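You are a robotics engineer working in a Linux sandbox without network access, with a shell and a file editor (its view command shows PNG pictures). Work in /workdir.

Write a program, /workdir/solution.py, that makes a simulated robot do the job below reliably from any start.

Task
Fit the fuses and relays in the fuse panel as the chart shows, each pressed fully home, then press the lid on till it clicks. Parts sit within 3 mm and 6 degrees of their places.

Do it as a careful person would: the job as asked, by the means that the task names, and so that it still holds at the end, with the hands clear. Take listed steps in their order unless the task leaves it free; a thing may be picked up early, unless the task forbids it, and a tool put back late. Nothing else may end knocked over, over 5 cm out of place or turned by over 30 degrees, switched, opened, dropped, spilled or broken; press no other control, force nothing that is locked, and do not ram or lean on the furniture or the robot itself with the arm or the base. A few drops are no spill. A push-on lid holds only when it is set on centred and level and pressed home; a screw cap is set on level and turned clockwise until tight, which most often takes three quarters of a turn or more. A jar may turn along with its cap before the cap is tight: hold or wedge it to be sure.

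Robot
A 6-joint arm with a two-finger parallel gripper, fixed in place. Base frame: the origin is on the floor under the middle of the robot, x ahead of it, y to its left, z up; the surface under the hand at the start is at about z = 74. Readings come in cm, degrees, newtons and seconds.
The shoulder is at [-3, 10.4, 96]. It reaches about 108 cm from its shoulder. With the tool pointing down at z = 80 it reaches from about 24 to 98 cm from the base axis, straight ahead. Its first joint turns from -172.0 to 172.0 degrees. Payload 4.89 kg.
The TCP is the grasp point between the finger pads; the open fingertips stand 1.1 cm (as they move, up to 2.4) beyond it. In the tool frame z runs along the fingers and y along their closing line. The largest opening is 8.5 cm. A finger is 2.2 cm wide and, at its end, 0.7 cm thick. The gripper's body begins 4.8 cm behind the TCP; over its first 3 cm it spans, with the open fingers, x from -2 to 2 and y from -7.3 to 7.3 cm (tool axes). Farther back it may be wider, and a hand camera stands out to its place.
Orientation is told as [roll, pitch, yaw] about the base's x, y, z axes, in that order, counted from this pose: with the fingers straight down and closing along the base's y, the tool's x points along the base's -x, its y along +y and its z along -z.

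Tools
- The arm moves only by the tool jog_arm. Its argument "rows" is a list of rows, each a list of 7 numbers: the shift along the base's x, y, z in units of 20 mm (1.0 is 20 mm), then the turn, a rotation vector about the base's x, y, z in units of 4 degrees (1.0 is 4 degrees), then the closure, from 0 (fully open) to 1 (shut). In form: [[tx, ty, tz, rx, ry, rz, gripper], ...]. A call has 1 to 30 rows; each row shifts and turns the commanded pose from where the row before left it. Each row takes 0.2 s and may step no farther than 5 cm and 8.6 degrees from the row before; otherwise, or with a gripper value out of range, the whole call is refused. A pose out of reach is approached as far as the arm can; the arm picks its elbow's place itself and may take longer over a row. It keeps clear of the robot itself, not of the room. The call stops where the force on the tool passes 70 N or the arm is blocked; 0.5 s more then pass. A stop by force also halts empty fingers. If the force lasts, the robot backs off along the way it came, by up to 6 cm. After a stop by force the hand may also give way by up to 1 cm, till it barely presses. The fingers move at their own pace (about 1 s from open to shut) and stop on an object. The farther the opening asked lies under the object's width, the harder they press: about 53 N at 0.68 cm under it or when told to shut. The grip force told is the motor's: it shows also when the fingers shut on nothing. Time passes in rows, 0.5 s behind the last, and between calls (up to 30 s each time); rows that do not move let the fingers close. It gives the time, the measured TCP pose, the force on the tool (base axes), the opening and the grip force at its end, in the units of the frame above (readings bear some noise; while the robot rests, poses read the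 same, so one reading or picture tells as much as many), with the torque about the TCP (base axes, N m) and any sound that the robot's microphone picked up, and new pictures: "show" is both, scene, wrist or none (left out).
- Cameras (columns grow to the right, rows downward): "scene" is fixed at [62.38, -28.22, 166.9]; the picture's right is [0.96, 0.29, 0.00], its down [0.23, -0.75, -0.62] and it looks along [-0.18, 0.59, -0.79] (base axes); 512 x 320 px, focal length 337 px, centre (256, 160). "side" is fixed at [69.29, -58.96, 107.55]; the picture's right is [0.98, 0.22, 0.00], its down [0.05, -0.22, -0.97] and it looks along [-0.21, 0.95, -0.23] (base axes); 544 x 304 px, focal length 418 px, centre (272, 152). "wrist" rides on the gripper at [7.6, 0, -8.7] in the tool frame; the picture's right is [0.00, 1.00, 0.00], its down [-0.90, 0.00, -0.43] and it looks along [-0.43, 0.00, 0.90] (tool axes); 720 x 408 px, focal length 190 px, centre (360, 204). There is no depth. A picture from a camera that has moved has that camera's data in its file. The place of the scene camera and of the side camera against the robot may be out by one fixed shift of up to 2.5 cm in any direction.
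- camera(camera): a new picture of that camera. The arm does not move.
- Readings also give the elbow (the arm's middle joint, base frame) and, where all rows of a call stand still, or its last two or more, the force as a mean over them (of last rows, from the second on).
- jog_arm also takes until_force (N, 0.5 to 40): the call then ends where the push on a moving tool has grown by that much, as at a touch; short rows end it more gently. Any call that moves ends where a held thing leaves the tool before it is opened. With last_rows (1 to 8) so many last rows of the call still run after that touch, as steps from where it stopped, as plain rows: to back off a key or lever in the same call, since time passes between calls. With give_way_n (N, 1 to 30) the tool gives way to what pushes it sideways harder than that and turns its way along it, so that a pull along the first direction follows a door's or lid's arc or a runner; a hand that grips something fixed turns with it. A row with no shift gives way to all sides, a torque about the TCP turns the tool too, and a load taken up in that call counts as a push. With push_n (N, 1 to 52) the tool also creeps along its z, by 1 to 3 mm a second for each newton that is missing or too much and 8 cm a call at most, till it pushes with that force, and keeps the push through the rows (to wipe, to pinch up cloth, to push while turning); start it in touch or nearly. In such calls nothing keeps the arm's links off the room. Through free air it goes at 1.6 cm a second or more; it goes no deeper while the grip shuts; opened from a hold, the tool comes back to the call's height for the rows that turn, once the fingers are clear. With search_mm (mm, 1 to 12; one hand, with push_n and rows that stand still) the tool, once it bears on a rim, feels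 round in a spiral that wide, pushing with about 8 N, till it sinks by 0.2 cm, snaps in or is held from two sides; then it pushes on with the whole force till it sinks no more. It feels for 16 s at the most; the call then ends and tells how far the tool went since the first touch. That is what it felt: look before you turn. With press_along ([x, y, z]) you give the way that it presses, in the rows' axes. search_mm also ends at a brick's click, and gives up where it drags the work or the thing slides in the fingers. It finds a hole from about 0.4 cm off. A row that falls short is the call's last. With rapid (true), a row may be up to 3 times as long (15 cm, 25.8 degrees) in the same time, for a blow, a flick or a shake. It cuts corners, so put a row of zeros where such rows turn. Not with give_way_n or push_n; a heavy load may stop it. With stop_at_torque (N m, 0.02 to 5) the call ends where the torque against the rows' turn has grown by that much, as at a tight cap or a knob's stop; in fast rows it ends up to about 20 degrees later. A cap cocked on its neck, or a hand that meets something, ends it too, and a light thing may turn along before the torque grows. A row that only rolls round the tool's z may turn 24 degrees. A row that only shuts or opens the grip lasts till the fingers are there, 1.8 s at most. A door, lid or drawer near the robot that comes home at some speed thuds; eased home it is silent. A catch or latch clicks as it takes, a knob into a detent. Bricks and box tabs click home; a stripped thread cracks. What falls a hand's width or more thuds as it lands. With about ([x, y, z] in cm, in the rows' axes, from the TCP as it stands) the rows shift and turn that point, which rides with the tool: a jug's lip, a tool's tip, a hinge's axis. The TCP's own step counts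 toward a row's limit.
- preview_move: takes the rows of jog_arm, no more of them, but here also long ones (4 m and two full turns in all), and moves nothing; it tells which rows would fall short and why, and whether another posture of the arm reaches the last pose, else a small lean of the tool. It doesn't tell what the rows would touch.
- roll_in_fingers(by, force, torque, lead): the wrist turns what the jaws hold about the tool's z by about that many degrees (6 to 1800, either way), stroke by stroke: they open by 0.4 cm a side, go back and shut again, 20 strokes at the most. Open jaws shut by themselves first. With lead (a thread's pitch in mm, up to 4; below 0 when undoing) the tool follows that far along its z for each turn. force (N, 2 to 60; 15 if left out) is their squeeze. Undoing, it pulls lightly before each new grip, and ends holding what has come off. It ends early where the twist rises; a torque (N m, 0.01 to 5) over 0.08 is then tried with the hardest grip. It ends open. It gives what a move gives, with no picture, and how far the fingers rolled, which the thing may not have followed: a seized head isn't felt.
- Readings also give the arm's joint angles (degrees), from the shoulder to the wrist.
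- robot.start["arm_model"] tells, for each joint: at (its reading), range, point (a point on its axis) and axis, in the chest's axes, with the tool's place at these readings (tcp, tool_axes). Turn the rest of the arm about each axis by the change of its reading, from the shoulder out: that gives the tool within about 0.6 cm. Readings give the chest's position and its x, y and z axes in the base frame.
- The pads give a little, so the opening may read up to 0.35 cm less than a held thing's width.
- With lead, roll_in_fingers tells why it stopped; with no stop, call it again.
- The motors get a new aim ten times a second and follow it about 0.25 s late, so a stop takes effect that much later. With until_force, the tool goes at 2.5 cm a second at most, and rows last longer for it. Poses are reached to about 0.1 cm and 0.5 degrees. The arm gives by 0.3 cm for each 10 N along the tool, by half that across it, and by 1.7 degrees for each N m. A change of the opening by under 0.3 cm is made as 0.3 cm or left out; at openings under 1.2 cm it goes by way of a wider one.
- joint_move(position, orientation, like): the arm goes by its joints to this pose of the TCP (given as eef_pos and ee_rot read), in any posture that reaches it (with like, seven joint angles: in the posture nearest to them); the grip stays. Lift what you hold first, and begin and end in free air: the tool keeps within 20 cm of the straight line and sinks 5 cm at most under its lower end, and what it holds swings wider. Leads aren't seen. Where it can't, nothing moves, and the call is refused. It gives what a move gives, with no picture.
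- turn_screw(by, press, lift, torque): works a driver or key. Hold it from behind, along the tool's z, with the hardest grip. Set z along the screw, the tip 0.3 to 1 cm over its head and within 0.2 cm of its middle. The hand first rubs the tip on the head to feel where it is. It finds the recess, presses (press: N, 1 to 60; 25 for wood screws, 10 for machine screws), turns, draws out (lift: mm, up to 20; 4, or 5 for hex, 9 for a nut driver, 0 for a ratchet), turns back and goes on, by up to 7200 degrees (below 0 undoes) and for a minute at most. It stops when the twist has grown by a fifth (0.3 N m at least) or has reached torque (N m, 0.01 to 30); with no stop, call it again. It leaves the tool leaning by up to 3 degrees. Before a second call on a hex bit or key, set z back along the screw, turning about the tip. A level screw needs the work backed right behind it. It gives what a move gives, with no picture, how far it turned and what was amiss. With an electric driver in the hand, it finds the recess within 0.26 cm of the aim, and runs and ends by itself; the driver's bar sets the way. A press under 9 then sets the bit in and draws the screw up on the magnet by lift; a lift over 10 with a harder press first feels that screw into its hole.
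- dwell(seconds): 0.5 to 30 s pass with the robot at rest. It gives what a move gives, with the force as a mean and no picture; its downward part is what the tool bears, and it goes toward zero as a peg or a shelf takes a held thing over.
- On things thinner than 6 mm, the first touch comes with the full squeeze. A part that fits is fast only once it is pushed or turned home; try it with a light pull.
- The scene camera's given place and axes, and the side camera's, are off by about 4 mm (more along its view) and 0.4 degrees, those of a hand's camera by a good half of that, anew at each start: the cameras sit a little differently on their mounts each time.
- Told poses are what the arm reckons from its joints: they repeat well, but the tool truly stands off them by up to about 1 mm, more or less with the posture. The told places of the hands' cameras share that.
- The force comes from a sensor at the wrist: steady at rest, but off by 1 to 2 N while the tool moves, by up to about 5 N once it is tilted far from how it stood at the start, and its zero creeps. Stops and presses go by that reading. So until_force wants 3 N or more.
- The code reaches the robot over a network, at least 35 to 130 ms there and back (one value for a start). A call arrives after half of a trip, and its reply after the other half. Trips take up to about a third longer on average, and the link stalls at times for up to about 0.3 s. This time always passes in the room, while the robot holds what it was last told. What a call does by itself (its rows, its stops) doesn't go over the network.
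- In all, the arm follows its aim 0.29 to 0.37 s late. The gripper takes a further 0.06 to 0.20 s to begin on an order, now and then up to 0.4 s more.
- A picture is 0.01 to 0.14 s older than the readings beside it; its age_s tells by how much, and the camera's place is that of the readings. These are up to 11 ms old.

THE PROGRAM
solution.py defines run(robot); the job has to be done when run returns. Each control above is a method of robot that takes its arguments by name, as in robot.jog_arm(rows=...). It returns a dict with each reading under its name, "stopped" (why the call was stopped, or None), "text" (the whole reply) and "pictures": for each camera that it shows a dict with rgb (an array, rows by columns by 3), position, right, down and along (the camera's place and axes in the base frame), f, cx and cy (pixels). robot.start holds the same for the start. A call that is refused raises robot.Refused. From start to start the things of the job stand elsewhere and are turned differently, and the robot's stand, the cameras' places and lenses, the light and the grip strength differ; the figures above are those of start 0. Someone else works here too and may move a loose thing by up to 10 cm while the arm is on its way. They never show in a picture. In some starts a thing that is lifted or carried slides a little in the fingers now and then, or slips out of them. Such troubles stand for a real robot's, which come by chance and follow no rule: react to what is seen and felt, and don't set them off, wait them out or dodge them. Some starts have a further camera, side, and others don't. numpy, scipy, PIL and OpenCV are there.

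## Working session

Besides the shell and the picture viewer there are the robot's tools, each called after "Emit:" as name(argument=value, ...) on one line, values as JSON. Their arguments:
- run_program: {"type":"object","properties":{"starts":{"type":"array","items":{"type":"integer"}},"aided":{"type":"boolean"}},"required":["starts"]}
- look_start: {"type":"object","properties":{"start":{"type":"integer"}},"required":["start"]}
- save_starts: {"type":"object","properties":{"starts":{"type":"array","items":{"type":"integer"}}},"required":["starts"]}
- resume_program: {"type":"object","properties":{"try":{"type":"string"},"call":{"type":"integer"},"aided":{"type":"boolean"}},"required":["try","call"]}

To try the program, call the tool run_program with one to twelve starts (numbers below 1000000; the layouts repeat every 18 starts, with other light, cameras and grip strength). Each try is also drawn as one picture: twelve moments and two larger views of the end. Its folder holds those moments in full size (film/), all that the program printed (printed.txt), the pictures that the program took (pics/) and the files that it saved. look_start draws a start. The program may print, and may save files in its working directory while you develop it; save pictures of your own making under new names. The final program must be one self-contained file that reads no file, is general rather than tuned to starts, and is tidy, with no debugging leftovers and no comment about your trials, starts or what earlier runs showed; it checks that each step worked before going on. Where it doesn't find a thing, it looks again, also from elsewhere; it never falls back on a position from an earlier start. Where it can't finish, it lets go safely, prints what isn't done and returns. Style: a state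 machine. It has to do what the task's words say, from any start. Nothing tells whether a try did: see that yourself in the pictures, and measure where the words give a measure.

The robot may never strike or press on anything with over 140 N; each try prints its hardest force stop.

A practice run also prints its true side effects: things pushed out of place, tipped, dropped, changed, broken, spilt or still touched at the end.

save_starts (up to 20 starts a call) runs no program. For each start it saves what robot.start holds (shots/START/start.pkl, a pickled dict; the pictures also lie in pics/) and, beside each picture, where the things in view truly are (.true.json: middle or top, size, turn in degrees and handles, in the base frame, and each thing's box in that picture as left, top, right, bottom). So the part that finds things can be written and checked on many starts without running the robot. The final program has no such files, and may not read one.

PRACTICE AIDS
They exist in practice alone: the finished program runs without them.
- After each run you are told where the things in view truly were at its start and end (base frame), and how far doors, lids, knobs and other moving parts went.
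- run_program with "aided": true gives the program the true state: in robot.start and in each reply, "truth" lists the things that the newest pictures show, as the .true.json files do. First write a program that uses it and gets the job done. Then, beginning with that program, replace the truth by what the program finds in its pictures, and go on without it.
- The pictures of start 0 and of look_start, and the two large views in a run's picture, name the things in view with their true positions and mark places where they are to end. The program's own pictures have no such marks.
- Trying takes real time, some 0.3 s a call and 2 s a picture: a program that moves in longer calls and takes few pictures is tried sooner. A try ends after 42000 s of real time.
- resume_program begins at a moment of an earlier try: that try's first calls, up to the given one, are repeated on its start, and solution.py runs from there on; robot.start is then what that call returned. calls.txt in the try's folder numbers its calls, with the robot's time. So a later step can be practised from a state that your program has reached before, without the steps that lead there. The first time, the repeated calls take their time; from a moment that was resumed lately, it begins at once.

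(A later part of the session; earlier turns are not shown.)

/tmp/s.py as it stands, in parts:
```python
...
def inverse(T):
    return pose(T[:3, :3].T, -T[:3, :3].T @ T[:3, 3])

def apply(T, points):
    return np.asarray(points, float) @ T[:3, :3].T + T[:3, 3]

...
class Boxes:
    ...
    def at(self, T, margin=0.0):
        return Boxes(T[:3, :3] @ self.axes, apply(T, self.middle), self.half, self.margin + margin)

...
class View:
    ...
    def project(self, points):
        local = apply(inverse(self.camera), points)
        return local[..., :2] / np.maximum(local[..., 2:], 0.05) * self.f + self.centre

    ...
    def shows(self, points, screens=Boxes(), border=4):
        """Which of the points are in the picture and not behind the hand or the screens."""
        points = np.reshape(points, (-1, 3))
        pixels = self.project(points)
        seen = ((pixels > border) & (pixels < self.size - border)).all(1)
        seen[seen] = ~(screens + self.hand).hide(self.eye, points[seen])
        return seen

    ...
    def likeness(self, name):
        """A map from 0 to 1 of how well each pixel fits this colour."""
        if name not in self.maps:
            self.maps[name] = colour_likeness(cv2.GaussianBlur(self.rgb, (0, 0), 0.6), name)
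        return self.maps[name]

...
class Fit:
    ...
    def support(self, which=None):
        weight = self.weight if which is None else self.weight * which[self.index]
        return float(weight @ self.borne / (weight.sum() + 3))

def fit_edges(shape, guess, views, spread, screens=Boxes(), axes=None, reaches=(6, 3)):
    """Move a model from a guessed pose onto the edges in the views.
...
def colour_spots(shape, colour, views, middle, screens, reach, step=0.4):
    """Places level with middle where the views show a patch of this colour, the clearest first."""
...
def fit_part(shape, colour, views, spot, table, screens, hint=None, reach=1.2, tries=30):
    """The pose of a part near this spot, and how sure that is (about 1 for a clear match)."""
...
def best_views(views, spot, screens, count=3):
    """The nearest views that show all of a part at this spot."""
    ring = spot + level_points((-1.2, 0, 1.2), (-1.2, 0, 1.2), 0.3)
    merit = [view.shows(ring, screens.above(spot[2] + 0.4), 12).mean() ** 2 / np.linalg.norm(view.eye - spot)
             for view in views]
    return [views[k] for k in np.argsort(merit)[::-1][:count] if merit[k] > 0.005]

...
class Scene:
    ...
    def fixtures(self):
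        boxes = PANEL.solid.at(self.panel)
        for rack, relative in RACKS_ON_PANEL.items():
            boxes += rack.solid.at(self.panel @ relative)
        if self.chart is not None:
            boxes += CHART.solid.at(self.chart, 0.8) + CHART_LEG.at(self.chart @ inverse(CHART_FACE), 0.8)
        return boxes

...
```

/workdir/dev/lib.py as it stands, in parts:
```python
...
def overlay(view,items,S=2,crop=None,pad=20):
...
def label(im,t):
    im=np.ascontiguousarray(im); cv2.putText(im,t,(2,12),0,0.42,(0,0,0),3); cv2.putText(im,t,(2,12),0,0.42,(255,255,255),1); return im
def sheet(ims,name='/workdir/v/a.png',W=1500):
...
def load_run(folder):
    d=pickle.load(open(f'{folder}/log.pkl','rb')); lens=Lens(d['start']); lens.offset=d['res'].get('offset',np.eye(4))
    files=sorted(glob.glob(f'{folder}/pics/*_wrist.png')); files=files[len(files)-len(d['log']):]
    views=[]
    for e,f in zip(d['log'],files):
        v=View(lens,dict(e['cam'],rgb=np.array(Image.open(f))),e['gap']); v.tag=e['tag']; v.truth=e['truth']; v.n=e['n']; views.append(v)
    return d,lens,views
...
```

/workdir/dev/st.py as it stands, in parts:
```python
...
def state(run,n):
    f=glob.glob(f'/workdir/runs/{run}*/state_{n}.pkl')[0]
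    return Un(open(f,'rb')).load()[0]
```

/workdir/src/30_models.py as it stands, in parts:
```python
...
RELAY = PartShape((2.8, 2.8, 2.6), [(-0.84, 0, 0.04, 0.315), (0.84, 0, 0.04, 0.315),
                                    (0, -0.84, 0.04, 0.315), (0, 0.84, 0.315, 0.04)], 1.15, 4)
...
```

```bash
cd /workdir && sed -n 330,640p src/70_job.py; cat dev/tail_log.py dev/tail_run.py dev/opt.py dev/st.py dev/lib.py dev/sum.py dev/tr.sh
```

```text
        self.note("grasp", purpose.__name__, grasp.axis, grasp.opening, grasp.merit, angle_between((part.pose @ grasp.tool)[:3, 2], -Z))
        return purpose if self.close_on(grasp) else self.choose

    def set_down(self, places):
        """Put the part on the table at the first of these places that is free."""
        arm, scene = self.arm, self.scene
        T = self.free_place(self.grasp, places)
        if T is None:
            return self.put_back
        self.travel(shift(z=3) @ T @ self.grasp.tool)
        self.measure_hold(arm.picture())
        goal = T @ self.grasp.tool
        arm.move(shift(z=1.5) @ goal, 1.0)
        if arm.feel(shift(z=-0.2) @ goal, 0.13, 3):
            if self.height_over(T) > 0.6:
                scene.bumps += Boxes.of(block(*T[:2, 3], 2, 2, scene.table, scene.table + 0.5))
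                raise Blocked("the place is not free")
            arm.rise(0.1)
        self.let_go()
        return self.choose

    def lay(self):
        """Lay the part in the open, where it can be taken in a better way."""
        return self.set_down(lying_places(self.arm, self.scene, self.part))

    def stand(self):
        """Stand the part on its pins, so that it can be taken from above."""
        arm, scene, part = self.arm, self.scene, self.part
        places = standing_places(arm, scene, part)
        if part.shape is RELAY:
            return self.set_down(places)
        for width in (0.4, 0.7):
            T = self.free_place(self.grasp, places)
            if T is not None:
                T = self.line_up(T, FUSE_RACK, scene.panel @ RACKS_ON_PANEL[FUSE_RACK], 2.2)
            if T is None:
                break
            arm.move(shift(z=1.5) @ T @ self.grasp.tool, 0.5)
            if not arm.feel(shift(z=-1.0) @ T @ self.grasp.tool, 0.13, 3):
                break
            if self.height_over(T) > 0.1:
                self.note("rack touch", (inverse(scene.panel) @ (self.held_pose - T))[:3, 3])
                arm.seek(9, width)
            self.note("rack", (inverse(scene.panel) @ (self.held_pose - T))[:3, 3], arm.force)
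            if self.height_over(T) < 0.4 and self.gripping(self.grasp):
                arm.rise(0.15)
                self.let_go()
                return self.choose
            arm.rise(2)
        part.setbacks += 1
        return self.lay

    def insert(self):
        """Feel the part's pins into its socket and push it home."""
        arm, scene, part = self.arm, self.scene, self.part
        pins = part.shape.pin_length
        for width in (0.3, 0.5):
            T = self.free_place(self.grasp, socket_places(scene, part))
            if T is not None:
                T = self.line_up(T, PANEL, scene.panel, pins + 1.5)
            if T is None:
                break
            arm.move(shift(z=pins + 0.7) @ T @ self.grasp.tool, 0.5)
            arm.sounds = ""
            arm.feel(shift(z=pins - 0.3) @ T @ self.grasp.tool, 0.12, 4)
            self.note("touch", (inverse(scene.panel) @ (self.held_pose - T))[:3, 3])
            self.mark()
            arm.seek(25, width)
            self.note("sought", (inverse(scene.panel) @ (self.held_pose - T))[:3, 3], arm.force, arm.sounds)
            if not self.gripping(self.grasp):
                raise Blocked("the fingers lost their hold")
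            if arm.clicked or self.height_over(T) < pins - 0.3:
                arm.feel(shift(z=-2.2) @ arm.aim, 0.14, 28 if arm.clicked else 38)
                self.note("pushed", (inverse(scene.panel) @ (self.held_pose - T))[:3, 3], arm.force, arm.sounds)
                self.let_go()
                part.socket = scene.socket_at(T)
                return self.confirm
            arm.rise(2)
        part.setbacks += 1
        return self.stand

    def seat_error(self, part, views):
        """How high a part stands over its seat in these views (None if it is not upright in its socket)."""
        scene, seat = self.scene, self.scene.seat(part.socket)
        panel = fit_edges(PANEL, scene.panel, views, (0.15, 0.15, 0.1, 0.1, 0.1, 0.3), scene.loose_things(), reaches=(3,))
        seat = panel.pose @ inverse(scene.panel) @ seat
        screens = scene.things(part)
        fits = [fit_edges(part.shape, shift(z=up) @ seat, views, (0.05, 0.05, 0.2, 1, 1, 1), screens, reaches=(3,))
                for up in (0, 0.45, 0.9)]
        sure, height = max((sureness(part.shape, part.colour, fit, views, screens), (fit.pose - seat)[2, 3]) for fit in fits)
        self.note("seated", part.name, sure, height)
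        return height if sure > 0.4 else None

    def confirm(self):
        """See that the part stands in its socket, and press on it unless it was heard to go home."""
        arm, scene, part = self.arm, self.scene, self.part
        seat, clicked = scene.seat(part.socket), arm.clicked
        part.pose = seat
        arm.opening = FULL_GAP
        height = self.seat_error(part, [self.look_at(part.middle, 15, 0, -15)])
        if height is None:
            height = self.seat_error(part, [self.look_at(part.middle, 15, yaw, -15) for yaw in (-50, 50)])
        if height is not None and clicked and height < 2 * ALMOST_HOME:
            return self.choose
        for _ in range(3):
            if height is not None:
                height = self.press_on(apply(seat, part.shape.size * Z))
                if arm.clicked or abs(height) < ALMOST_HOME:
                    return self.choose
        part.socket = None
        part.setbacks += 1
        return self.choose

    def check_panel(self):
        """See that every part is still down in its socket before the lid hides them."""
        scene = self.scene
        self.count("the parts do not stay in their sockets", 6)
        self.arm.opening = FULL_GAP
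        views = [self.look_at(apply(scene.panel, (x, 0, SOCKET_TOP)), 17, yaw, -12) for x, yaw in ((6, 25), (-6, -25))]
        for part in scene.parts:
            height = self.seat_error(part, views)
            if (height is None or height > 1.5 * ALMOST_HOME) and not self.counts[part]:
                self.counts[part] += 1
                self.part, self.arm.sounds = part, ""
                return self.confirm
        return self.find_lid

    # The lid

    def find_lid(self):
        """Look at the lid where it was last seen, then farther afield."""
        scene = self.scene
        again = self.count("the lid could not be found or fitted", 10)
        self.arm.opening = FULL_GAP
        places = [scene.lid.middle] if scene.lid else []
        for place in places + list(apply(scene.panel, level_points((-32, 0, 32), (12, -16), 0))):
            views = [self.look_at(place, 27, yaw + 15 * (again % 3), -10) for yaw in (-45, 30)]
            found = False
            if scene.lid:
                fit = fit_edges(LID, scene.lid.pose, views, (1, 1, 1, 5, 5, 5), scene.fixtures(), reaches=(10, 5, 3))
                self.note("lid refit", fit.support())
                if fit.support() > 0.6:
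                    scene.lid.pose, found = fit.pose, True
            if found or self.place_lid(views, place, 22):
                scene.lid.pose = lid_facing(scene.lid.pose, views)
                self.part, self.part_views = scene.lid, views
                return self.take_lid
        return self.find_lid

    def take_lid(self):
        """Hover over the lid, look once more, then grip its rib."""
        arm, scene, lid = self.arm, self.scene, self.part
        obstacles = scene.obstacles(lid)
        for way, grasp in itertools.product((0, 180), lid_grasps()):
            seat = scene.panel @ shift(z=LID_SEAT) @ turn(Z, way)
            if has_room(arm, lid.pose, grasp, obstacles) and self.free_place(grasp, [seat]) is not None:
                break
        else:
            raise Stuck("the lid is out of reach")
        self.travel(shift(z=APPROACH) @ lid.pose @ grasp.tool, grasp.opening)
        view = arm.picture()
        fit = fit_edges(LID, lid.pose, self.part_views + [view], (0.3, 0.3, 0.2, 0.5, 0.5, 1), scene.fixtures(), reaches=(5, 3))
        now = fit_edges(LID, fit.pose, [view], (0.1, 0.1, 0.1, 0.3, 0.3, 0.3), scene.fixtures(), reaches=(3,))
        self.note("lid hover", fit.support(), now.support(), (fit.pose - lid.pose)[:3, 3], grasp.axis, way, angle_between((lid.pose @ grasp.tool)[:3, 2], -Z))
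        if now.support() < 0.4:
            return self.find_lid
        lid.pose = fit.pose
        return self.set_lid if self.close_on(grasp) else self.find_lid

    def set_lid(self):
        """Set the lid on the panel, centred and level, and push it down."""
        arm, scene = self.arm, self.scene
        step = DECK - LID_SEAT
        for width in (0.4, 0.7):
            T = self.free_place(self.grasp, [scene.panel @ shift(z=LID_SEAT) @ turn(Z, way) for way in (0, 180)])
            if T is None:
                break
            self.travel(shift(z=6.5) @ T @ self.grasp.tool)
            if not self.measure_hold(arm.picture()):
                break
            arm.move(shift(z=6.5) @ T @ self.grasp.tool, 1.0)
            arm.sounds = ""
            self.mark()
            arm.feel(shift(z=step + 0.5) @ T @ self.grasp.tool, 0.4, 5)
            if self.height_over(T) < step + 0.9:
                arm.feel(T @ self.grasp.tool, 0.12, 5)
                self.note("touch", (inverse(scene.panel) @ (self.held_pose - T))[:3, 3], arm.sounds)
                arm.seek(20, width)
            self.note("sought", (inverse(scene.panel) @ (self.held_pose - T))[:3, 3], arm.force, arm.sounds)
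            if arm.clicked or self.height_over(T) < step - 0.25:
                if not arm.clicked:
                    arm.feel(shift(z=-2.2) @ arm.aim, 0.12, 40)
                self.note("pushed", (inverse(scene.panel) @ (self.held_pose - T))[:3, 3], arm.force, arm.sounds)
                self.let_go()
                return self.check_lid
            arm.rise(6)
        return self.put_back

    def check_lid(self):
        """See that the lid sits square on the panel, and press on it unless it was heard to click."""
        arm, scene, lid = self.arm, self.scene, self.part
        seat, clicked = scene.panel @ shift(z=LID_SEAT), arm.clicked
        arm.opening = FULL_GAP
        views = [self.look_at(lid.middle, 27, yaw, -20) for yaw in (-40, 40)]
        fit = fit_edges(LID, lid.pose, views, (0.3, 0.3, 0.4, 2, 2, 2), reaches=(5, 3))
        lid.pose = fit.pose
        distance, angle = min((gap_between(seat @ turn(Z, way), fit.pose) for way in (0, 180)), key=lambda gap: gap[1])
        self.note("lid check", fit.support(), (inverse(seat) @ fit.pose)[:3, 3], angle, clicked)
        if fit.support() < 0.4 or distance > 1.0 or angle > 3:
            return self.find_lid
        for _ in range(3):
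            if clicked:
                self.lid_on = True
                return self.finish
            height = self.press_on(apply(seat, RIB_TOP * Z))
            clicked = arm.clicked or abs(height) < ALMOST_HOME / 2
        return self.find_lid

    # When something goes wrong, and the end

    def recover(self):
        """After a move that was stopped or refused: see what the hand holds, get clear and go on."""
        arm, scene = self.arm, self.scene
        self.count("too many moves went wrong", 60)
        if self.grasp:
            arm.grip(arm.opening)
            if not self.gripping(self.grasp):
                return self.dropped
        if self.part:
            self.part.setbacks += 1
        arm.follow(line(arm.aim, shift(z=3) @ arm.aim, 1.0))
        if self.grasp:
            return self.put_back
        if not self.calibrated:
            return self.overview
        if not all(scene.wanted):
            return self.read_chart
        return self.find_lid if self.part and self.part is scene.lid else self.choose

    def dropped(self):
        """The part has left the fingers: it should be somewhere below them."""
        part, T = self.part, self.held_pose
        part.pose = shift(z=self.scene.table - lowest(part.shape.solid.at(T))) @ T
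        self.hold(None)
        self.arm.follow(line(self.arm.aim, shift(z=APPROACH) @ self.arm.aim, 1.0))
        return self.find_lid if part.shape is LID else self.search

    def put_back(self):
        """Put what the hand holds down where it was taken, or else straight below."""
        arm, goal = self.arm, self.taken_at
        self.part.setbacks += 1
        try:
            self.travel(shift(z=3) @ goal)
        except Blocked:
            goal = shift(z=self.scene.table - lowest(arm.load.at(arm.aim))) @ arm.aim
        arm.grip(arm.opening)
        if not self.gripping(self.grasp):
            return self.dropped
        if arm.feel(shift(z=-0.2) @ goal, 0.15, 4):
            arm.rise(0.1)
        self.let_go()
        return self.find_lid if self.part.shape is LID else self.choose

    def finish(self):
        """Let go of anything still held, lift the hand clear and tell how the job stands."""
        arm, scene = self.arm, self.scene
        with suppress(Blocked, arm.robot.Refused):
            if self.grasp:
                self.put_back()
            arm.opening = FULL_GAP
            arm.rise(max(1, scene.table + 22 - arm.pose[2, 3]), 3.0)
        if self.lid_on:
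            print("All fuses and relays are in their sockets and the lid is on.")
        else:
            empty = [f"{scene.wanted[k] or 'unread'} {NAMES[SOCKETS[k][0]]}" for k in scene.open_sockets()]
            print(f"Not finished: {self.trouble}. The lid is not on. Not fitted: {', '.join(empty) or 'nothing'}.")

    def step(self, state):
        """Run a state and give the next."""
        try:
            return state()
        except (Blocked, self.arm.robot.Refused) as trouble:
            self.note("blocked:", trouble)
            return self.recover
        except Stuck as trouble:
            self.trouble = trouble
            return self.finish

    def note(self, *things):
        pass

    def mark(self):
        pass


def run(robot):
    job = Job(robot)
    state = job.overview
    while state:
        state = job.step(state)

import pickle, time
np.set_printoptions(precision=2, suppress=True, linewidth=160)
LOG = []
class Spy:
    def __init__(s, robot): s.r = robot; s.start = robot.start; s.Refused = robot.Refused; s.n = 0; s.last = robot.start; s.gap = robot.start['finger_gap']; s.pics = 0; s.clock = 0
    def __getattr__(s, name):
        def call(**k):
            o = getattr(s.r, name)(**k); s.n += 1; s.last = o; s.clock = o.get('clock', s.clock); s.gap = o.get('finger_gap', s.gap)
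            if 'wrist' in o['pictures']:
                s.pics += 1; LOG.append(dict(n=s.n, pic=s.pics, gap=s.gap, cam={k: v for k, v in o['pictures']['wrist'].items() if k != 'rgb'}, truth=o.get('truth'), tag=TAG[0]))
            return o
        return call
TAG = ['']

import os, io, sys, traceback
G = globals()
class Pk(pickle.Pickler):
    def persistent_id(s, o):
        if isinstance(o, (type, Shape)):
            for k, v in G.items():
                if v is o and (isinstance(o, Shape) or o.__module__ == Shape.__module__): return k
        if isinstance(o, Spy): return 'ROBOT'
class Un(pickle.Unpickler):
    def persistent_load(s, k): return G[k]
View.__getstate__ = lambda v: dict(vars(v), rgb=v.rgb.astype(np.uint8), maps={})
View.__setstate__ = lambda v, d: vars(v).update(d, rgb=d['rgb'].astype(np.float32))
OUT = open('trace.txt', 'w')
def say(*a):
    print(*[round(float(x), 2) if isinstance(x, (float, np.floating)) else x for x in a], file=OUT, flush=True)
def snap(job, state, robot):
    with open(f'state_{robot.n}.pkl', 'wb') as f: Pk(f).dump((job, state))
def note(job, *a): say('   ', *a)
Job.note = note
def mark(job): say('   mark', job.arm.robot.n); snap(job, None, job.arm.robot)
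Job.mark = mark
_follow = Arm.follow
def follow(arm, poses, rest=2, **k):
    r = _follow(arm, poses, rest, **k)
    extra = [l for l in arm.robot.last['text'].split('\n') if not l.startswith(('clock', 'eef_pos', 'ee_rot', 'contact_force', 'torque', 'finger_gap', 'grasp_force', 'joint angles', 'elbow', 'chest', 'mean force', 'truth', 'joints allow'))]
    if any(extra): say('      call', arm.robot.n, ' | '.join(extra).replace('the force on the tool changed by as much as was asked','touch').replace('; the commanded pose now lies on the row\'s line, as far along as the tool got','')[:400], arm.force)
    return r
Arm.follow = follow
def run(robot):
    global ROBOT
    ROBOT = robot = Spy(robot); t0 = time.time(); job = None
    try:
        if 'arm_model' in robot.start and robot.start['clock'] < 0.1: job = Job(robot); state = job.overview
        else:
            job, state = Un(open(RESUME, 'rb')).load(); robot.n = int(RESUME.split('_')[-1][:-4])
            if 'eef_pos' in robot.start: job.arm.read(robot.start)
            state = resumed(job, state)
        while state and not STOP(job, robot):
            TAG[0] = state.__name__
            if state.__name__ in SNAP: snap(job, state, robot)
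            p = job.part
            say(f'{robot.n} pic {robot.pics} t {robot.clock} {state.__name__}', *([p.name, 'set', p.setbacks, 'mv', p.moves] if p and state.__name__ != 'choose' else []))
            state = STEP(job, state)
    except Exception:
        say(traceback.format_exc()); print(traceback.format_exc()[-700:])
    finally:
        pickle.dump(dict(log=LOG, start=START(robot), res=dict(offset=job.arm.lens.offset, panel=job.scene.panel, chart=job.scene.chart, lid=job.scene.lid and job.scene.lid.pose)), open('log.pkl', 'wb'))
        print('calls', robot.n, 'pics', robot.pics, 'wall', round(time.time() - t0), 'cpu', round(time.process_time()))
def START(robot): return robot.start if 'arm_model' in robot.start and 'wrist' in robot.start['pictures'] else pickle.load(open(os.path.dirname(RESUME) + '/log.pkl', 'rb'))['start']
def STEP(job, state): return job.step(state)
def resumed(job, state): return state
def STOP(job, robot): return False
SNAP = ('choose', 'find_lid')
RESUME = ''
def STOP(job, robot): return robot.clock > 4500
from lib import *
import lib
class Spy: pass
class Un(pickle.Unpickler):
    def persistent_load(s,k): return None if k=='ROBOT' else getattr(lib,k)
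lib.View.__setstate__=lambda v,d: vars(v).update(d,rgb=d['rgb'].astype(np.float32))
lib.Job.note=lambda j,*a: print('  ',*a)
def state(run,n):
    f=glob.glob(f'/workdir/runs/{run}*/state_{n}.pkl')[0]
    return Un(open(f,'rb')).load()[0]
import glob,pickle,json,time,sys,os
__name__='lib'
for _f in sorted(glob.glob('/workdir/src/*.py')): exec(compile(open(_f).read(),_f,'exec'))
np.set_printoptions(precision=2,suppress=True,linewidth=160)
def overlay(view,items,S=2,crop=None,pad=20):
    im=np.ascontiguousarray(view.rgb[...,::-1]).astype(np.uint8)
    pts=[]
    for shape,T,col in items:
        P=apply(T,shape.points); s=view.shows(P,shape.solid.at(T)); pts.append((view.project(P[s]),col))
    o=np.zeros(2,int)
    if crop is not None:
        if crop is True:
            A=np.vstack([p for p,_ in pts])
            if not len(A): return np.zeros((10,10,3),np.uint8)
            lo,hi=A.min(0)-pad,A.max(0)+pad
        else: c=view.project(crop); lo,hi=c-pad,c+pad
        o=np.clip(lo,0,view.size-2).astype(int); e=np.maximum(np.clip(hi,0,view.size).astype(int),o+2); im=im[o[1]:e[1],o[0]:e[0]]
    im=cv2.resize(im,None,fx=S,fy=S,interpolation=cv2.INTER_CUBIC)
    for p,col in pts:
        for q in (p-o)*S: cv2.circle(im,(int(q[0]),int(q[1])),1 if S>=3 else 0,col,-1)
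    return im
def label(im,t):
    im=np.ascontiguousarray(im); cv2.putText(im,t,(2,12),0,0.42,(0,0,0),3); cv2.putText(im,t,(2,12),0,0.42,(255,255,255),1); return im
def sheet(ims,name='/workdir/v/a.png',W=1500):
    rows=[];row=[];w=0
    for im in ims:
        im=im[:,:W]
        if w+im.shape[1]>W and row: rows.append(row);row=[];w=0
        row.append(im);w+=im.shape[1]+2
    rows.append(row)
    H=sum(max(i.shape[0] for i in r)+2 for r in rows); out=np.full((H,W+4,3),255,np.uint8);y=0
    for r in rows:
        x=0
        for i in r: out[y:y+i.shape[0],x:x+i.shape[1]]=i;x+=i.shape[1]+2
        y+=max(i.shape[0] for i in r)+2
    cv2.imwrite(name,out)
def xyyaw(T): return np.r_[T[:3,3],bearing(T[:3,0])]
from PIL import Image
def load_run(folder):
    d=pickle.load(open(f'{folder}/log.pkl','rb')); lens=Lens(d['start']); lens.offset=d['res'].get('offset',np.eye(4))
    files=sorted(glob.glob(f'{folder}/pics/*_wrist.png')); files=files[len(files)-len(d['log']):]
    views=[]
    for e,f in zip(d['log'],files):
        v=View(lens,dict(e['cam'],rgb=np.array(Image.open(f))),e['gap']); v.tag=e['tag']; v.truth=e['truth']; v.n=e['n']; views.append(v)
    return d,lens,views
def true_pose(t):
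    sh=FUSE if 'fuse' in t['name'] else RELAY
    return sh,shift(*t['centre'])@turn(Z,t['yaw']-(90 if sh is RELAY else 0))@turn(X,t['tilt'])@shift(z=-(sh.size[2]-sh.pin_length)/2)
import sys,glob,re,collections,numpy as np
np.set_printoptions(precision=2,suppress=True)
vec=lambda s:[float(x) for x in re.search(r'\[([^\]]*)\]',s).group(1).split()]
S=collections.defaultdict(list)
for r in sorted(glob.glob(f'/workdir/runs/{sys.argv[1]}_start*'),key=lambda r:int(r.split('start')[1])):
    L=open(r+'/trace.txt').read().split('\n'); c=collections.Counter(); kind=''; worst={}
    for l in L:
        m=re.match(r'(\d+) pic \d+ t \S+ (\w+)(?: (\w+) (\w+) set (\d+) mv (\d+))?',l)
        if m:
            c[m[2]]+=1; st=m[2]; kind=m[4] or kind
            if m[5] and (int(m[5])>2 or int(m[6])>3): worst[m[3]+' '+m[4]]=(int(m[5]),int(m[6]))
            continue
        w=l.split()
        if not w: continue
        if w[0] in('sought','pushed','touch') or w[0]=='rack': S[kind,' '.join(w[:2]) if w[1]=='touch' else w[0]].append(vec(l))
        if w[0]=='seated': S[w[2],'seated'].append([float(w[3]),float(w[4])])
        if w[0]=='hold': S[kind,'hold '+st].append(vec(l)+[float(w[-2])])
        if w[0]=='key' and kind=='relay': S[kind,'key'].append([float(w[1])])
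        if w[0]=='blocked:': c['!'+' '.join(w[1:6])]+=1
        if w[0]=='pressed': c['pressed']+=1
    print(r.split('/')[-1],' '.join(f'{k}:{v}' for k,v in c.items() if k not in('choose','overview','calibrate','read_chart','finish','recover','take_lid','check_lid') or v>1 and k not in('choose','recover')),worst)
if len(sys.argv)>2:
  for k,v in sorted(S.items()):
    v=np.array(v); print(k,len(v),'med',np.median(v,0),'min',v.min(0),'max',v.max(0))
#!/bin/bash
# tr.sh RUN START [grep pattern]: shortened trace
cut -c1-${W:-200} /workdir/runs/$1_start$2/trace.txt | sed -e 's/; the commanded pose is now the measured one//; s/the tool went since the first touch/went/; s/stopped in row [0-9]*: //g; s/it sank and bears again, or is held from two sides/SANK/; s/  */ /g; s/\[ /[/g'
```

```bash
cd /workdir && ls runs | tail -12 && ls runs/013_start0 | head -80 && W=260 dev/tr.sh 013 0 | head -20
```

```text
009_start0
010_start0
011_start0
012_start0
012_start2
012_start8
013_start0
013_start1
013_start2
013_start3
013_start5
013_start8
calls.txt
film
film.png
log.pkl
pics
printed.txt
solution.py
state_105.pkl
state_122.pkl
state_135.pkl
state_141.pkl
state_157.pkl
state_171.pkl
state_177.pkl
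state_193.pkl
state_209.pkl
state_222.pkl
state_228.pkl
state_243.pkl
state_260.pkl
state_274.pkl
state_280.pkl
state_295.pkl
state_311.pkl
state_325.pkl
state_331.pkl
state_348.pkl
state_362.pkl
state_368.pkl
state_38.pkl
state_384.pkl
state_398.pkl
state_404.pkl
state_420.pkl
state_433.pkl
state_439.pkl
state_455.pkl
state_471.pkl
state_484.pkl
state_490.pkl
state_508.pkl
state_524.pkl
state_54.pkl
state_542.pkl
state_558.pkl
state_572.pkl
state_578.pkl
state_594.pkl
state_608.pkl
state_614.pkl
state_630.pkl
state_646.pkl
state_660.pkl
state_666.pkl
state_683.pkl
state_697.pkl
state_70.pkl
state_703.pkl
state_718.pkl
state_736.pkl
state_753.pkl
state_767.pkl
state_773.pkl
state_785.pkl
state_797.pkl
state_803.pkl
state_804.pkl
state_805.pkl
state_806.pkl
state_807.pkl
state_808.pkl
state_809.pkl
state_810.pkl
state_83.pkl
state_89.pkl
trace.txt
0 pic 0 t 0 overview
 lid 0.83 [-38.79 14.29 -0.04]
6 pic 3 t 10.9 calibrate
20 pic 10 t 42.8 read_chart
22 pic 11 t 49.7 survey
 lid 0.84 [-38.58 14.31 0.02]
 survey 16 whi0.40[-3. -37.]
38 pic 19 t 77.6 choose
38 pic 19 t 77.6 inspect red fuse set 0 mv 0
 refit 1 0.96 0.96 [15.66 0.23 0.55] [0.98 -0. -0.18]
40 pic 20 t 96.8 take red fuse set 0 mv 0
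 refit 2 0.96 0.96 [15.64 0.21 0.61] [0.98 0. -0.17]
 grasp lay 0 4.12 0.87 10.04
47 pic 21 t 112.9 lay red fuse set 0 mv 1
 hold [-0.04 -0.02 0.12] [0.01 0.03 -0.06] 0.8 2.89
 call 51 touch [-0.9 0.3 0.9]
54 pic 22 t 127.4 choose
54 pic 22 t 127.4 inspect red fuse set 0 mv 1
 refit 1 0.88 0.89 [31.88 -19.03 0.5 ] [-0.11 -0.99 0. ]
56 pic 23 t 133.7 take red fuse set 0 mv 1
```

```bash
cd /workdir/dev && cat > v10.py <<'E'
from st import *
d,lens,views=load_run('/workdir/runs/013_start0')
print([ (i,v.tag) for i,v in enumerate(views[:20])])
tr=[t for v in views[:19] for t in (v.truth or []) if 'relay' in t['name']]
seen={}
for t in tr: seen[t['name']]=t
for k,t in seen.items(): print(k,t['centre'],t.get('yaw'),t.get('tilt'))
j=state('013_start0',38)
P=j.scene.panel
w=[t for k,t in seen.items() if 'white' in k or 'GLOW' in k][0]
c=np.array(w['centre']); print(apply(inverse(P),c))
ims=[]
for i,v in enumerate(views[:19]):
    if v.shows(c)[0]:
        im=overlay(v,[],S=3,crop=c,pad=45); ims.append(label(im,f'{i} d{np.linalg.norm(v.eye-c):.0f}'))
        lk=v.likeness('white'); q=v.project(c).astype(int); a=lk[max(q[1]-45,0):q[1]+45,max(q[0]-45,0):q[0]+45]
        ims.append(cv2.resize(np.uint8(np.dstack([a]*3)*255),None,fx=3,fy=3))
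sheet(ims)
sp=colour_spots(RELAY,'white',views[:19],P[:3,3],j.scene.fixtures()+j.scene.lid.shape.solid.at(j.scene.lid.pose,0.3),70)
print(apply(inverse(P),sp)[:20])
E
python3 v10.py
```

```text
[(0, 'overview'), (1, 'overview'), (2, 'overview'), (3, 'calibrate'), (4, 'calibrate'), (5, 'calibrate'), (6, 'calibrate'), (7, 'calibrate'), (8, 'calibrate'), (9, 'calibrate'), (10, 'read_chart'), (11, 'survey'), (12, 'survey'), (13, 'survey'), (14, 'survey'), (15, 'survey'), (16, 'survey'), (17, 'survey'), (18, 'survey'), (19, 'inspect')]
black relay [17.3, 53.8, 75.4] 133.0 90
brown relay [35.3, 46.4, 75.7] -135.0 91
purple relay [26.9, 41.4, 75.4] 84.0 90
white relay [20.1, 70.4, 75.4] 176.0 90
[-45.03  -1.42   1.36]
[[-45.26  -1.13   1.94]
 [ -3.12 -35.92   1.96]
 [ 48.37  38.18   1.98]
 [-50.34  37.34   1.94]
 [-22.06  38.47   1.95]
 [ 35.35 -53.46   1.98]
 [-49.79 -39.03   1.94]
 [-49.78  29.42   1.94]
 [  0.28 -40.45   1.96]
 [-46.1   27.44   1.94]
 [-27.71  38.47   1.95]
 [ 32.8  -57.7    1.98]
 [-56.56  36.78   1.93]
 [-20.37 -15.84   1.95]
 [-24.9  -39.03   1.95]
 [ 13.57 -57.7    1.97]
 [-57.42 -41.57   1.94]
 [ 21.77 -50.63   1.97]
 [ -4.53  -9.05   1.96]
 [ 29.41 -53.18   1.98]]
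```

View /workdir/v/a.png

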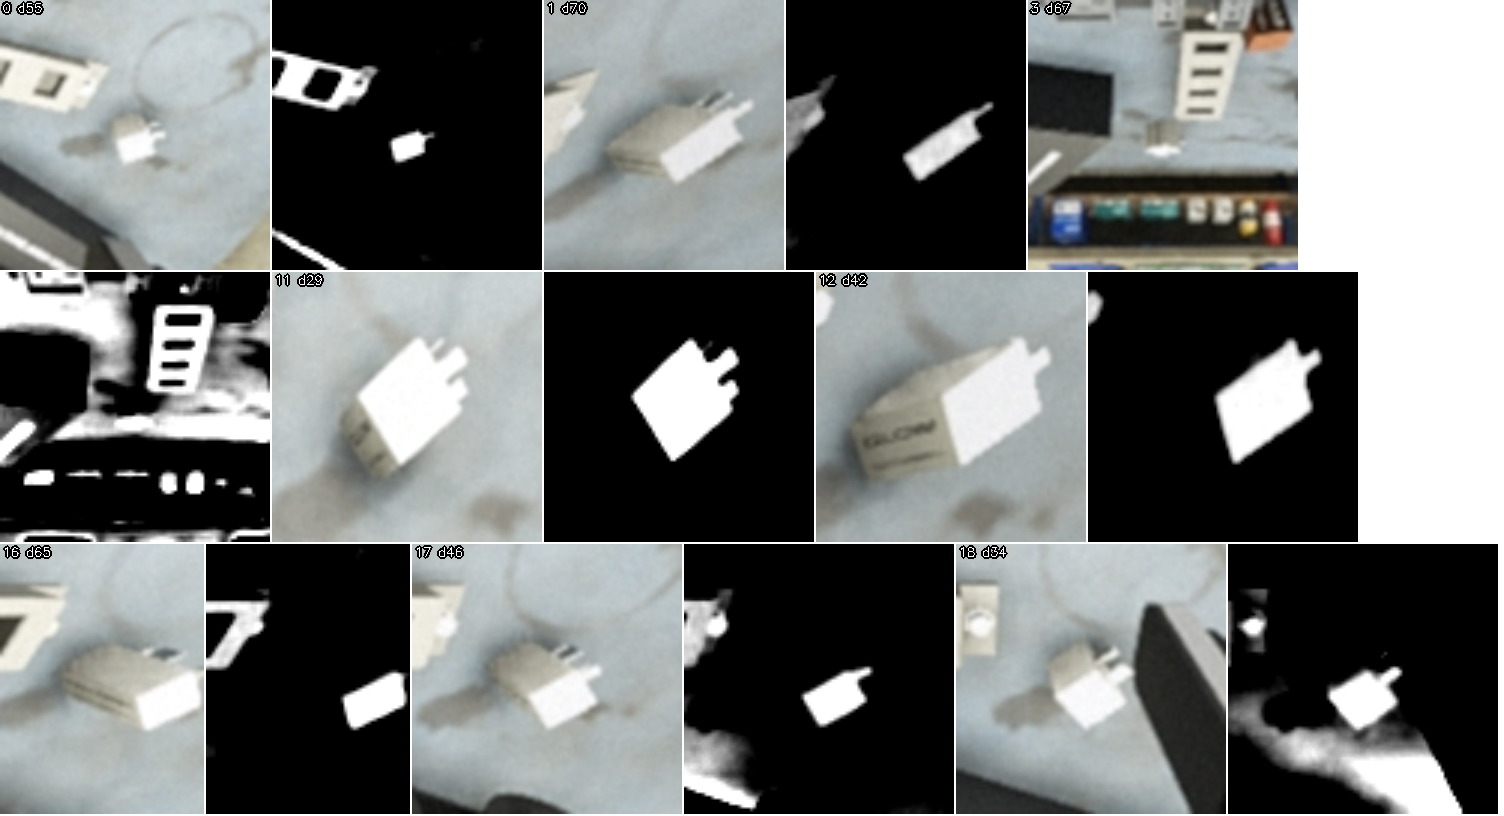

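```bash
cd /workdir/dev && cat > v11.py <<'E'
from st import *
d,lens,views=load_run('/workdir/runs/013_start0')
j=state('013_start0',38)
P=j.scene.panel
scr=j.scene.fixtures()+j.scene.lid.shape.solid.at(j.scene.lid.pose,0.3)
V=views[:19]
sp=colour_spots(RELAY,'white',V,P[:3,3],scr,70)
ims=[]
for s in sp[:2]:
    near=best_views(V,s,scr); print([V.index(v) for v in near])
    for tries in (10,30):
        T,sure=fit_part(RELAY,'white',near,s,j.scene.table,scr,tries=tries)
        f=fit_edges(RELAY,T,near,(.01,)*6,scr,reaches=())
        print(sure,f.support(),apply(T,RELAY.middle),T[:3,2])
        ims+=[overlay(v,[(RELAY,T,(0,0,255))],S=4,crop=s,pad=30) for v in near]
sheet(ims)
E
python3 v11.py
```

```text
[11, 18, 12]
0.3450622161872499 0.32929131886432494 [20.24 70.64 76.2 ] [ 0.33 -0.43  0.84]
0.37969161783980776 0.42824120463040366 [20.45 70.32 75.45] [ 0.93 -0.05 -0.37]
[3, 8]
0.39534088096667486 0.3183122744018326 [24.96 15.5  76.38] [-0.64 -0.58 -0.51]
0.39534088096667486 0.3183122744018326 [24.96 15.5  76.38] [-0.64 -0.58 -0.51]
```

View /workdir/v/a.png

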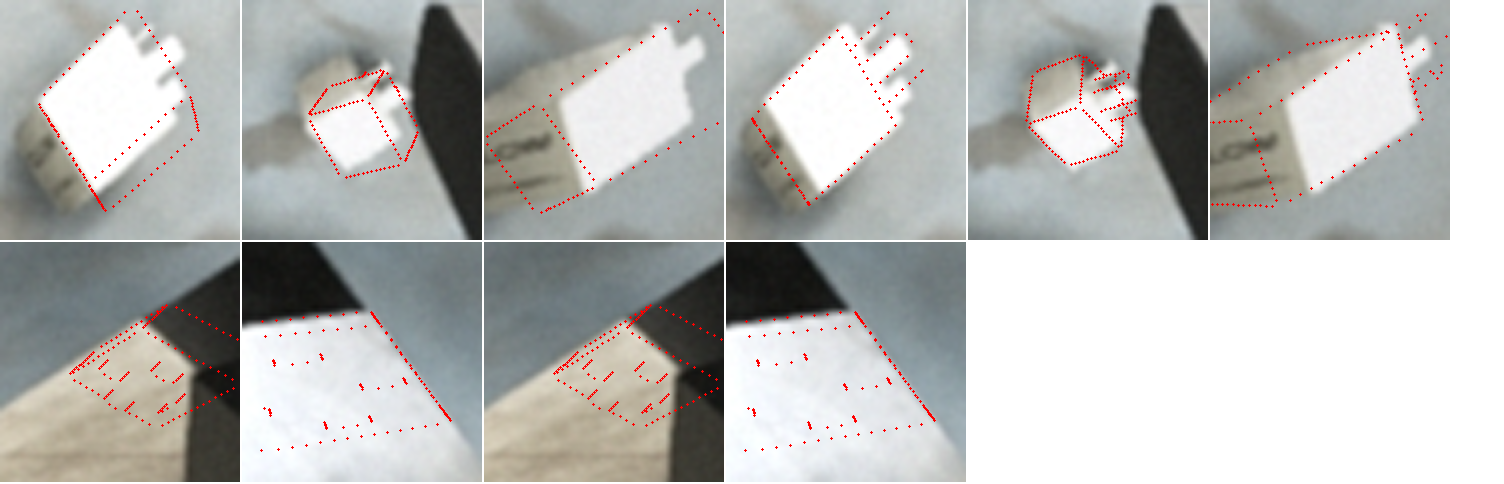

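```bash
cd /workdir && W=230 dev/tr.sh 013 8 | grep -n -i -A7 "inspect green\|inspect red" | grep -v "^--" | awk 'NR>0' | cut -d- -f2- | grep -v "hold \|line up\|rack \|key \|call .* touch" | tail -130 | head -110
```

```text
52:92 pic 31 t 227.1 inspect red fuse set 0 mv 0
 refit 1 0.93 0.93 [16.64 3.07 0.42] [0.07 0.95 0.32]
94 pic 32 t 230.6 take red fuse set 0 mv 0
94 pic 32 t 230.6 choose
94 pic 32 t 230.6 inspect black relay set 0 mv 0
 refit 1 0.66 0.66 [4.65 10.19 1.59] [-0.79 0.61 -0.03]
96 pic 33 t 236.0 take black relay set 0 mv 0
 refit 2 0.54 0.36 [4.78 10.38 1.39] [-0.82 0.57 0. ]
99:151 pic 44 t 381.5 inspect green fuse set 0 mv 0
 refit 1 0.92 0.92 [11.53 -10.94 0.44] [-0.54 0.84 -0. ]
153 pic 45 t 385.2 take green fuse set 0 mv 0
 refit 2 0.87 0.85 [11.55 -10.94 0.44] [-0.54 0.84 -0. ]
 grasp lay 0 4.12 1.16 0.0
160 pic 46 t 402.3 lay green fuse set 0 mv 1
108:168 pic 47 t 421.0 inspect green fuse set 0 mv 1
 refit 1 0.88 0.89 [14.11 -16.74 -0.08] [0.11 -0.98 -0.16]
170 pic 48 t 427.2 take green fuse set 0 mv 1
170 pic 48 t 427.2 choose
112:170 pic 48 t 427.2 inspect red fuse set 0 mv 0
 refit 1 0.9 0.9 [12.46 14.13 0.44] [-0.23 0.97 -0. ]
172 pic 49 t 433.4 take red fuse set 0 mv 0
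 blocked: no free way
172 pic 49 t 433.4 recover red fuse set 0 mv 0
173 pic 49 t 436.0 choose
118:173 pic 49 t 436.0 inspect red fuse set 1 mv 0
 refit 1 0.92 0.93 [12.53 14.23 0.41] [-0.23 0.91 0.35]
175 pic 50 t 439.0 take red fuse set 1 mv 0
 refit 2 0.92 0.96 [12.47 14.12 0.44] [-0.23 0.97 -0. ]
 grasp lay 0 4.12 1.16 0.0
182 pic 51 t 453.7 lay red fuse set 1 mv 1
127:190 pic 52 t 472.2 inspect red fuse set 1 mv 1
 refit 1 0.88 0.88 [-10.01 -14.97 0.45] [0.41 -0.91 0. ]
192 pic 53 t 478.4 take red fuse set 1 mv 1
 refit 2 0.76 0.73 [-9.98 -14.99 0.44] [0.41 -0.91 0. ]
 grasp stand 0 4.12 -0.46 40.0
199 pic 54 t 493.1 stand red fuse set 1 mv 2
138:207 pic 55 t 511.2 inspect red fuse set 1 mv 2
 refit 1 0.75 0.76 [25.06 -5.09 2.83] [0. 0. 1.]
209 pic 56 t 518.0 take red fuse set 1 mv 2
 refit 2 0.72 0.67 [25.07 -5.07 2.8 ] [0. 0. 1.]
 grasp insert 1 2.09 1.74 0.0
216 pic 57 t 534.9 insert red fuse set 1 mv 3
256:353 pic 83 t 871.8 inspect green fuse set 0 mv 0
 refit 1 0.9 0.9 [5.56 -16.87 0.45] [1. -0.1 -0. ]
355 pic 84 t 875.4 take green fuse set 0 mv 0
 refit 2 0.75 0.63 [5.58 -16.85 0.44] [1. -0.09 -0. ]
 grasp stand 0 4.12 -0.6 40.0
362 pic 85 t 893.2 stand green fuse set 0 mv 1
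269:371 pic 86 t 931.6 inspect green fuse set 0 mv 1
 refit 1 0.67 0.68 [21.2 -5.1 2.79] [0. 0. 1.]
373 pic 87 t 937.8 take green fuse set 0 mv 1
 refit 2 0.62 0.57 [21.22 -5.08 2.77] [0. 0. 1.]
 grasp insert 1 2.09 1.73 0.0
380 pic 88 t 955.0 insert green fuse set 0 mv 2
447:586 pic 133 t 1480.2 inspect green fuse set 0 mv 0
 refit 1 0.79 0.8 [34.13 18.61 0.43] [-0.73 0.68 0. ]
588 pic 134 t 1484.7 take green fuse set 0 mv 0
 refit 2 0.83 0.9 [34.2 18.67 0.43] [-0.73 0.68 0. ]
 grasp lay 2 5.8 -2.09 50.0
596 pic 135 t 1503.8 choose
453:596 pic 135 t 1503.8 inspect green fuse set 1 mv 1
 refit 1 0.76 0.77 [34.48 18.93 0.43] [-0.67 0.74 0. ]
598 pic 136 t 1510.6 take green fuse set 1 mv 1
 refit 2 0.81 0.91 [34.55 19. 0.43] [-0.67 0.74 0. ]
 grasp lay 2 6.24 -2.04 50.0
606 pic 137 t 1530.1 choose
459:606 pic 137 t 1530.1 inspect green fuse set 2 mv 2
 refit 1 0.4 0.4 [35.8 19.4 2.28] [-0.35 0.88 -0.33]
 refit 2 0.36 0.39 [36.13 19.49 2.07] [-0.56 0.82 -0.09]
611 pic 139 t 1543.3 search green fuse set 2 mv 2
 search 0.8 [36.19 21.32 0.43]
617 pic 142 t 1555.8 choose
617 pic 142 t 1555.8 inspect yellow fuse set 0 mv 0
 refit 1 0.91 0.91 [37.36 -0.11 0.75] [-0.78 -0.63 0. ]
495:653 pic 149 t 1641.1 inspect red fuse set 3 mv 0
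 refit 1 0.93 0.93 [16.65 3.09 0.34] [0.07 0.95 0.31]
655 pic 150 t 1644.7 take red fuse set 3 mv 0
655 pic 150 t 1644.7 choose
499:655 pic 150 t 1644.7 inspect green fuse set 3 mv 1
 refit 1 0.86 0.86 [14.16 -16.75 -0.17] [0.12 -0.98 -0.18]
657 pic 151 t 1650.0 take green fuse set 3 mv 1
657 pic 151 t 1650.0 choose
657 pic 151 t 1650.0 inspect white relay set 3 mv 0
 refit 1 0.82 0.83 [-16.48 -19.15 1.41] [0.12 -0.99 0. ]
659 pic 152 t 1656.1 take white relay set 3 mv 0
 refit 2 0.58 0.45 [-16.46 -19.15 1.4 ] [0.13 -0.99 0. ]
535:698 pic 158 t 1758.4 inspect green fuse set 3 mv 2
 refit 1 0.74 0.74 [36.16 21.26 0.43] [-0.55 0.83 -0. ]
700 pic 159 t 1763.4 take green fuse set 3 mv 2
700 pic 159 t 1763.4 choose
539:700 pic 159 t 1763.4 inspect green fuse set 6 mv 2
 refit 1 0.79 0.79 [36.16 21.32 0.43] [-0.54 0.84 -0. ]
702 pic 160 t 1766.5 take green fuse set 6 mv 2
702 pic 160 t 1766.5 choose
543:702 pic 160 t 1766.5 inspect red fuse set 6 mv 0
 refit 1 0.93 0.93 [16.68 3.09 0.31] [0.07 0.95 0.31]
704 pic 161 t 1770.2 take red fuse set 6 mv 0
704 pic 161 t 1770.2 choose
547:704 pic 161 t 1770.2 inspect green fuse set 6 mv 1
 refit 1 0.89 0.89 [14.16 -16.74 -0.2 ] [0.13 -0.97 -0.2 ]
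706 pic 162 t 1775.3 take green fuse set 6 mv 1
706 pic 162 t 1775.3 choose
551:706 pic 162 t 1775.3 inspect green fuse set 9 mv 1
 refit 1 0.89 0.89 [14.18 -16.73 -0.24] [0.14 -0.97 -0.22]
708 pic 163 t 1778.8 take green fuse set 9 mv 1
708 pic 163 t 1778.8 choose
555:708 pic 163 t 1778.8 inspect red fuse set 9 mv 0
 refit 1 0.94 0.94 [16.67 3.1 0.26] [0.07 0.95 0.3 ]
710 pic 164 t 1784.1 take red fuse set 9 mv 0
710 pic 164 t 1784.1 choose
```

```bash
cd /workdir/dev && cat > v12.py <<'E'
from st import *
d,lens,views=load_run('/workdir/runs/013_start8')
j=state('013_start8',586)
P=j.scene.panel
ims=[]
c=apply(P,(34.3,18.8,.4))
for i in (133,134,135,136,137):
    ims.append(label(overlay(views[i],[],S=2,crop=c,pad=90),str(i)))
c2=apply(P,(16.65,3.07,.4))
for i in (31,149,5,3):
    ims.append(label(overlay(views[i],[],S=3,crop=c2,pad=60),str(i)))
sheet(ims)
for i in (0,1,2,14,15,31,133,135,137):
    for t in views[i].truth or []:
        if 'fuse' in t['name'] and 'centre' in t and (np.linalg.norm(np.array(t['centre'])-c)<5 or np.linalg.norm(np.array(t['centre'])-c2)<2): print(i,t['name'],t['centre'],t['yaw'],t['tilt'])
E
python3 v12.py; W=230 /workdir/dev/tr.sh 013 8 | sed -n 447,460p
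```

```text
0 green fuse [108.1, 24.6, 74.4] -178.0 90
0 red fuse [84.1, 26.1, 74.4] 130.0 90
1 green fuse [108.1, 24.6, 74.4] -178.0 90
1 red fuse [84.1, 26.1, 74.4] 130.0 90
2 green fuse [108.1, 24.6, 74.4] -178.0 90
2 red fuse [84.1, 26.1, 74.4] 130.0 90
14 green fuse [108.1, 24.6, 74.4] -178.0 90
14 red fuse [84.1, 26.1, 74.4] 130.0 90
15 green fuse [108.1, 24.6, 74.4] -178.0 90
15 red fuse [84.1, 26.1, 74.4] 130.0 90
31 green fuse [108.1, 24.6, 74.4] -178.0 90
31 red fuse [84.1, 26.1, 74.4] 130.0 90
133 green fuse [108.1, 24.6, 74.4] -178.0 90
133 red fuse [84.1, 26.1, 74.4] 130.0 90
135 green fuse [108.6, 24.6, 74.4] 177.0 90
135 red fuse [84.1, 26.1, 74.4] 130.0 90
137 green fuse [111.3, 25.1, 74.4] 167.0 90
137 red fuse [84.1, 26.1, 74.4] 130.0 90
586 pic 133 t 1480.2 inspect green fuse set 0 mv 0
 refit 1 0.79 0.8 [34.13 18.61 0.43] [-0.73 0.68 0. ]
588 pic 134 t 1484.7 take green fuse set 0 mv 0
 refit 2 0.83 0.9 [34.2 18.67 0.43] [-0.73 0.68 0. ]
 grasp lay 2 5.8 -2.09 50.0
596 pic 135 t 1503.8 choose
596 pic 135 t 1503.8 inspect green fuse set 1 mv 1
 refit 1 0.76 0.77 [34.48 18.93 0.43] [-0.67 0.74 0. ]
598 pic 136 t 1510.6 take green fuse set 1 mv 1
 refit 2 0.81 0.91 [34.55 19. 0.43] [-0.67 0.74 0. ]
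 grasp lay 2 6.24 -2.04 50.0
606 pic 137 t 1530.1 choose
606 pic 137 t 1530.1 inspect green fuse set 2 mv 2
 refit 1 0.4 0.4 [35.8 19.4 2.28] [-0.35 0.88 -0.33]
```

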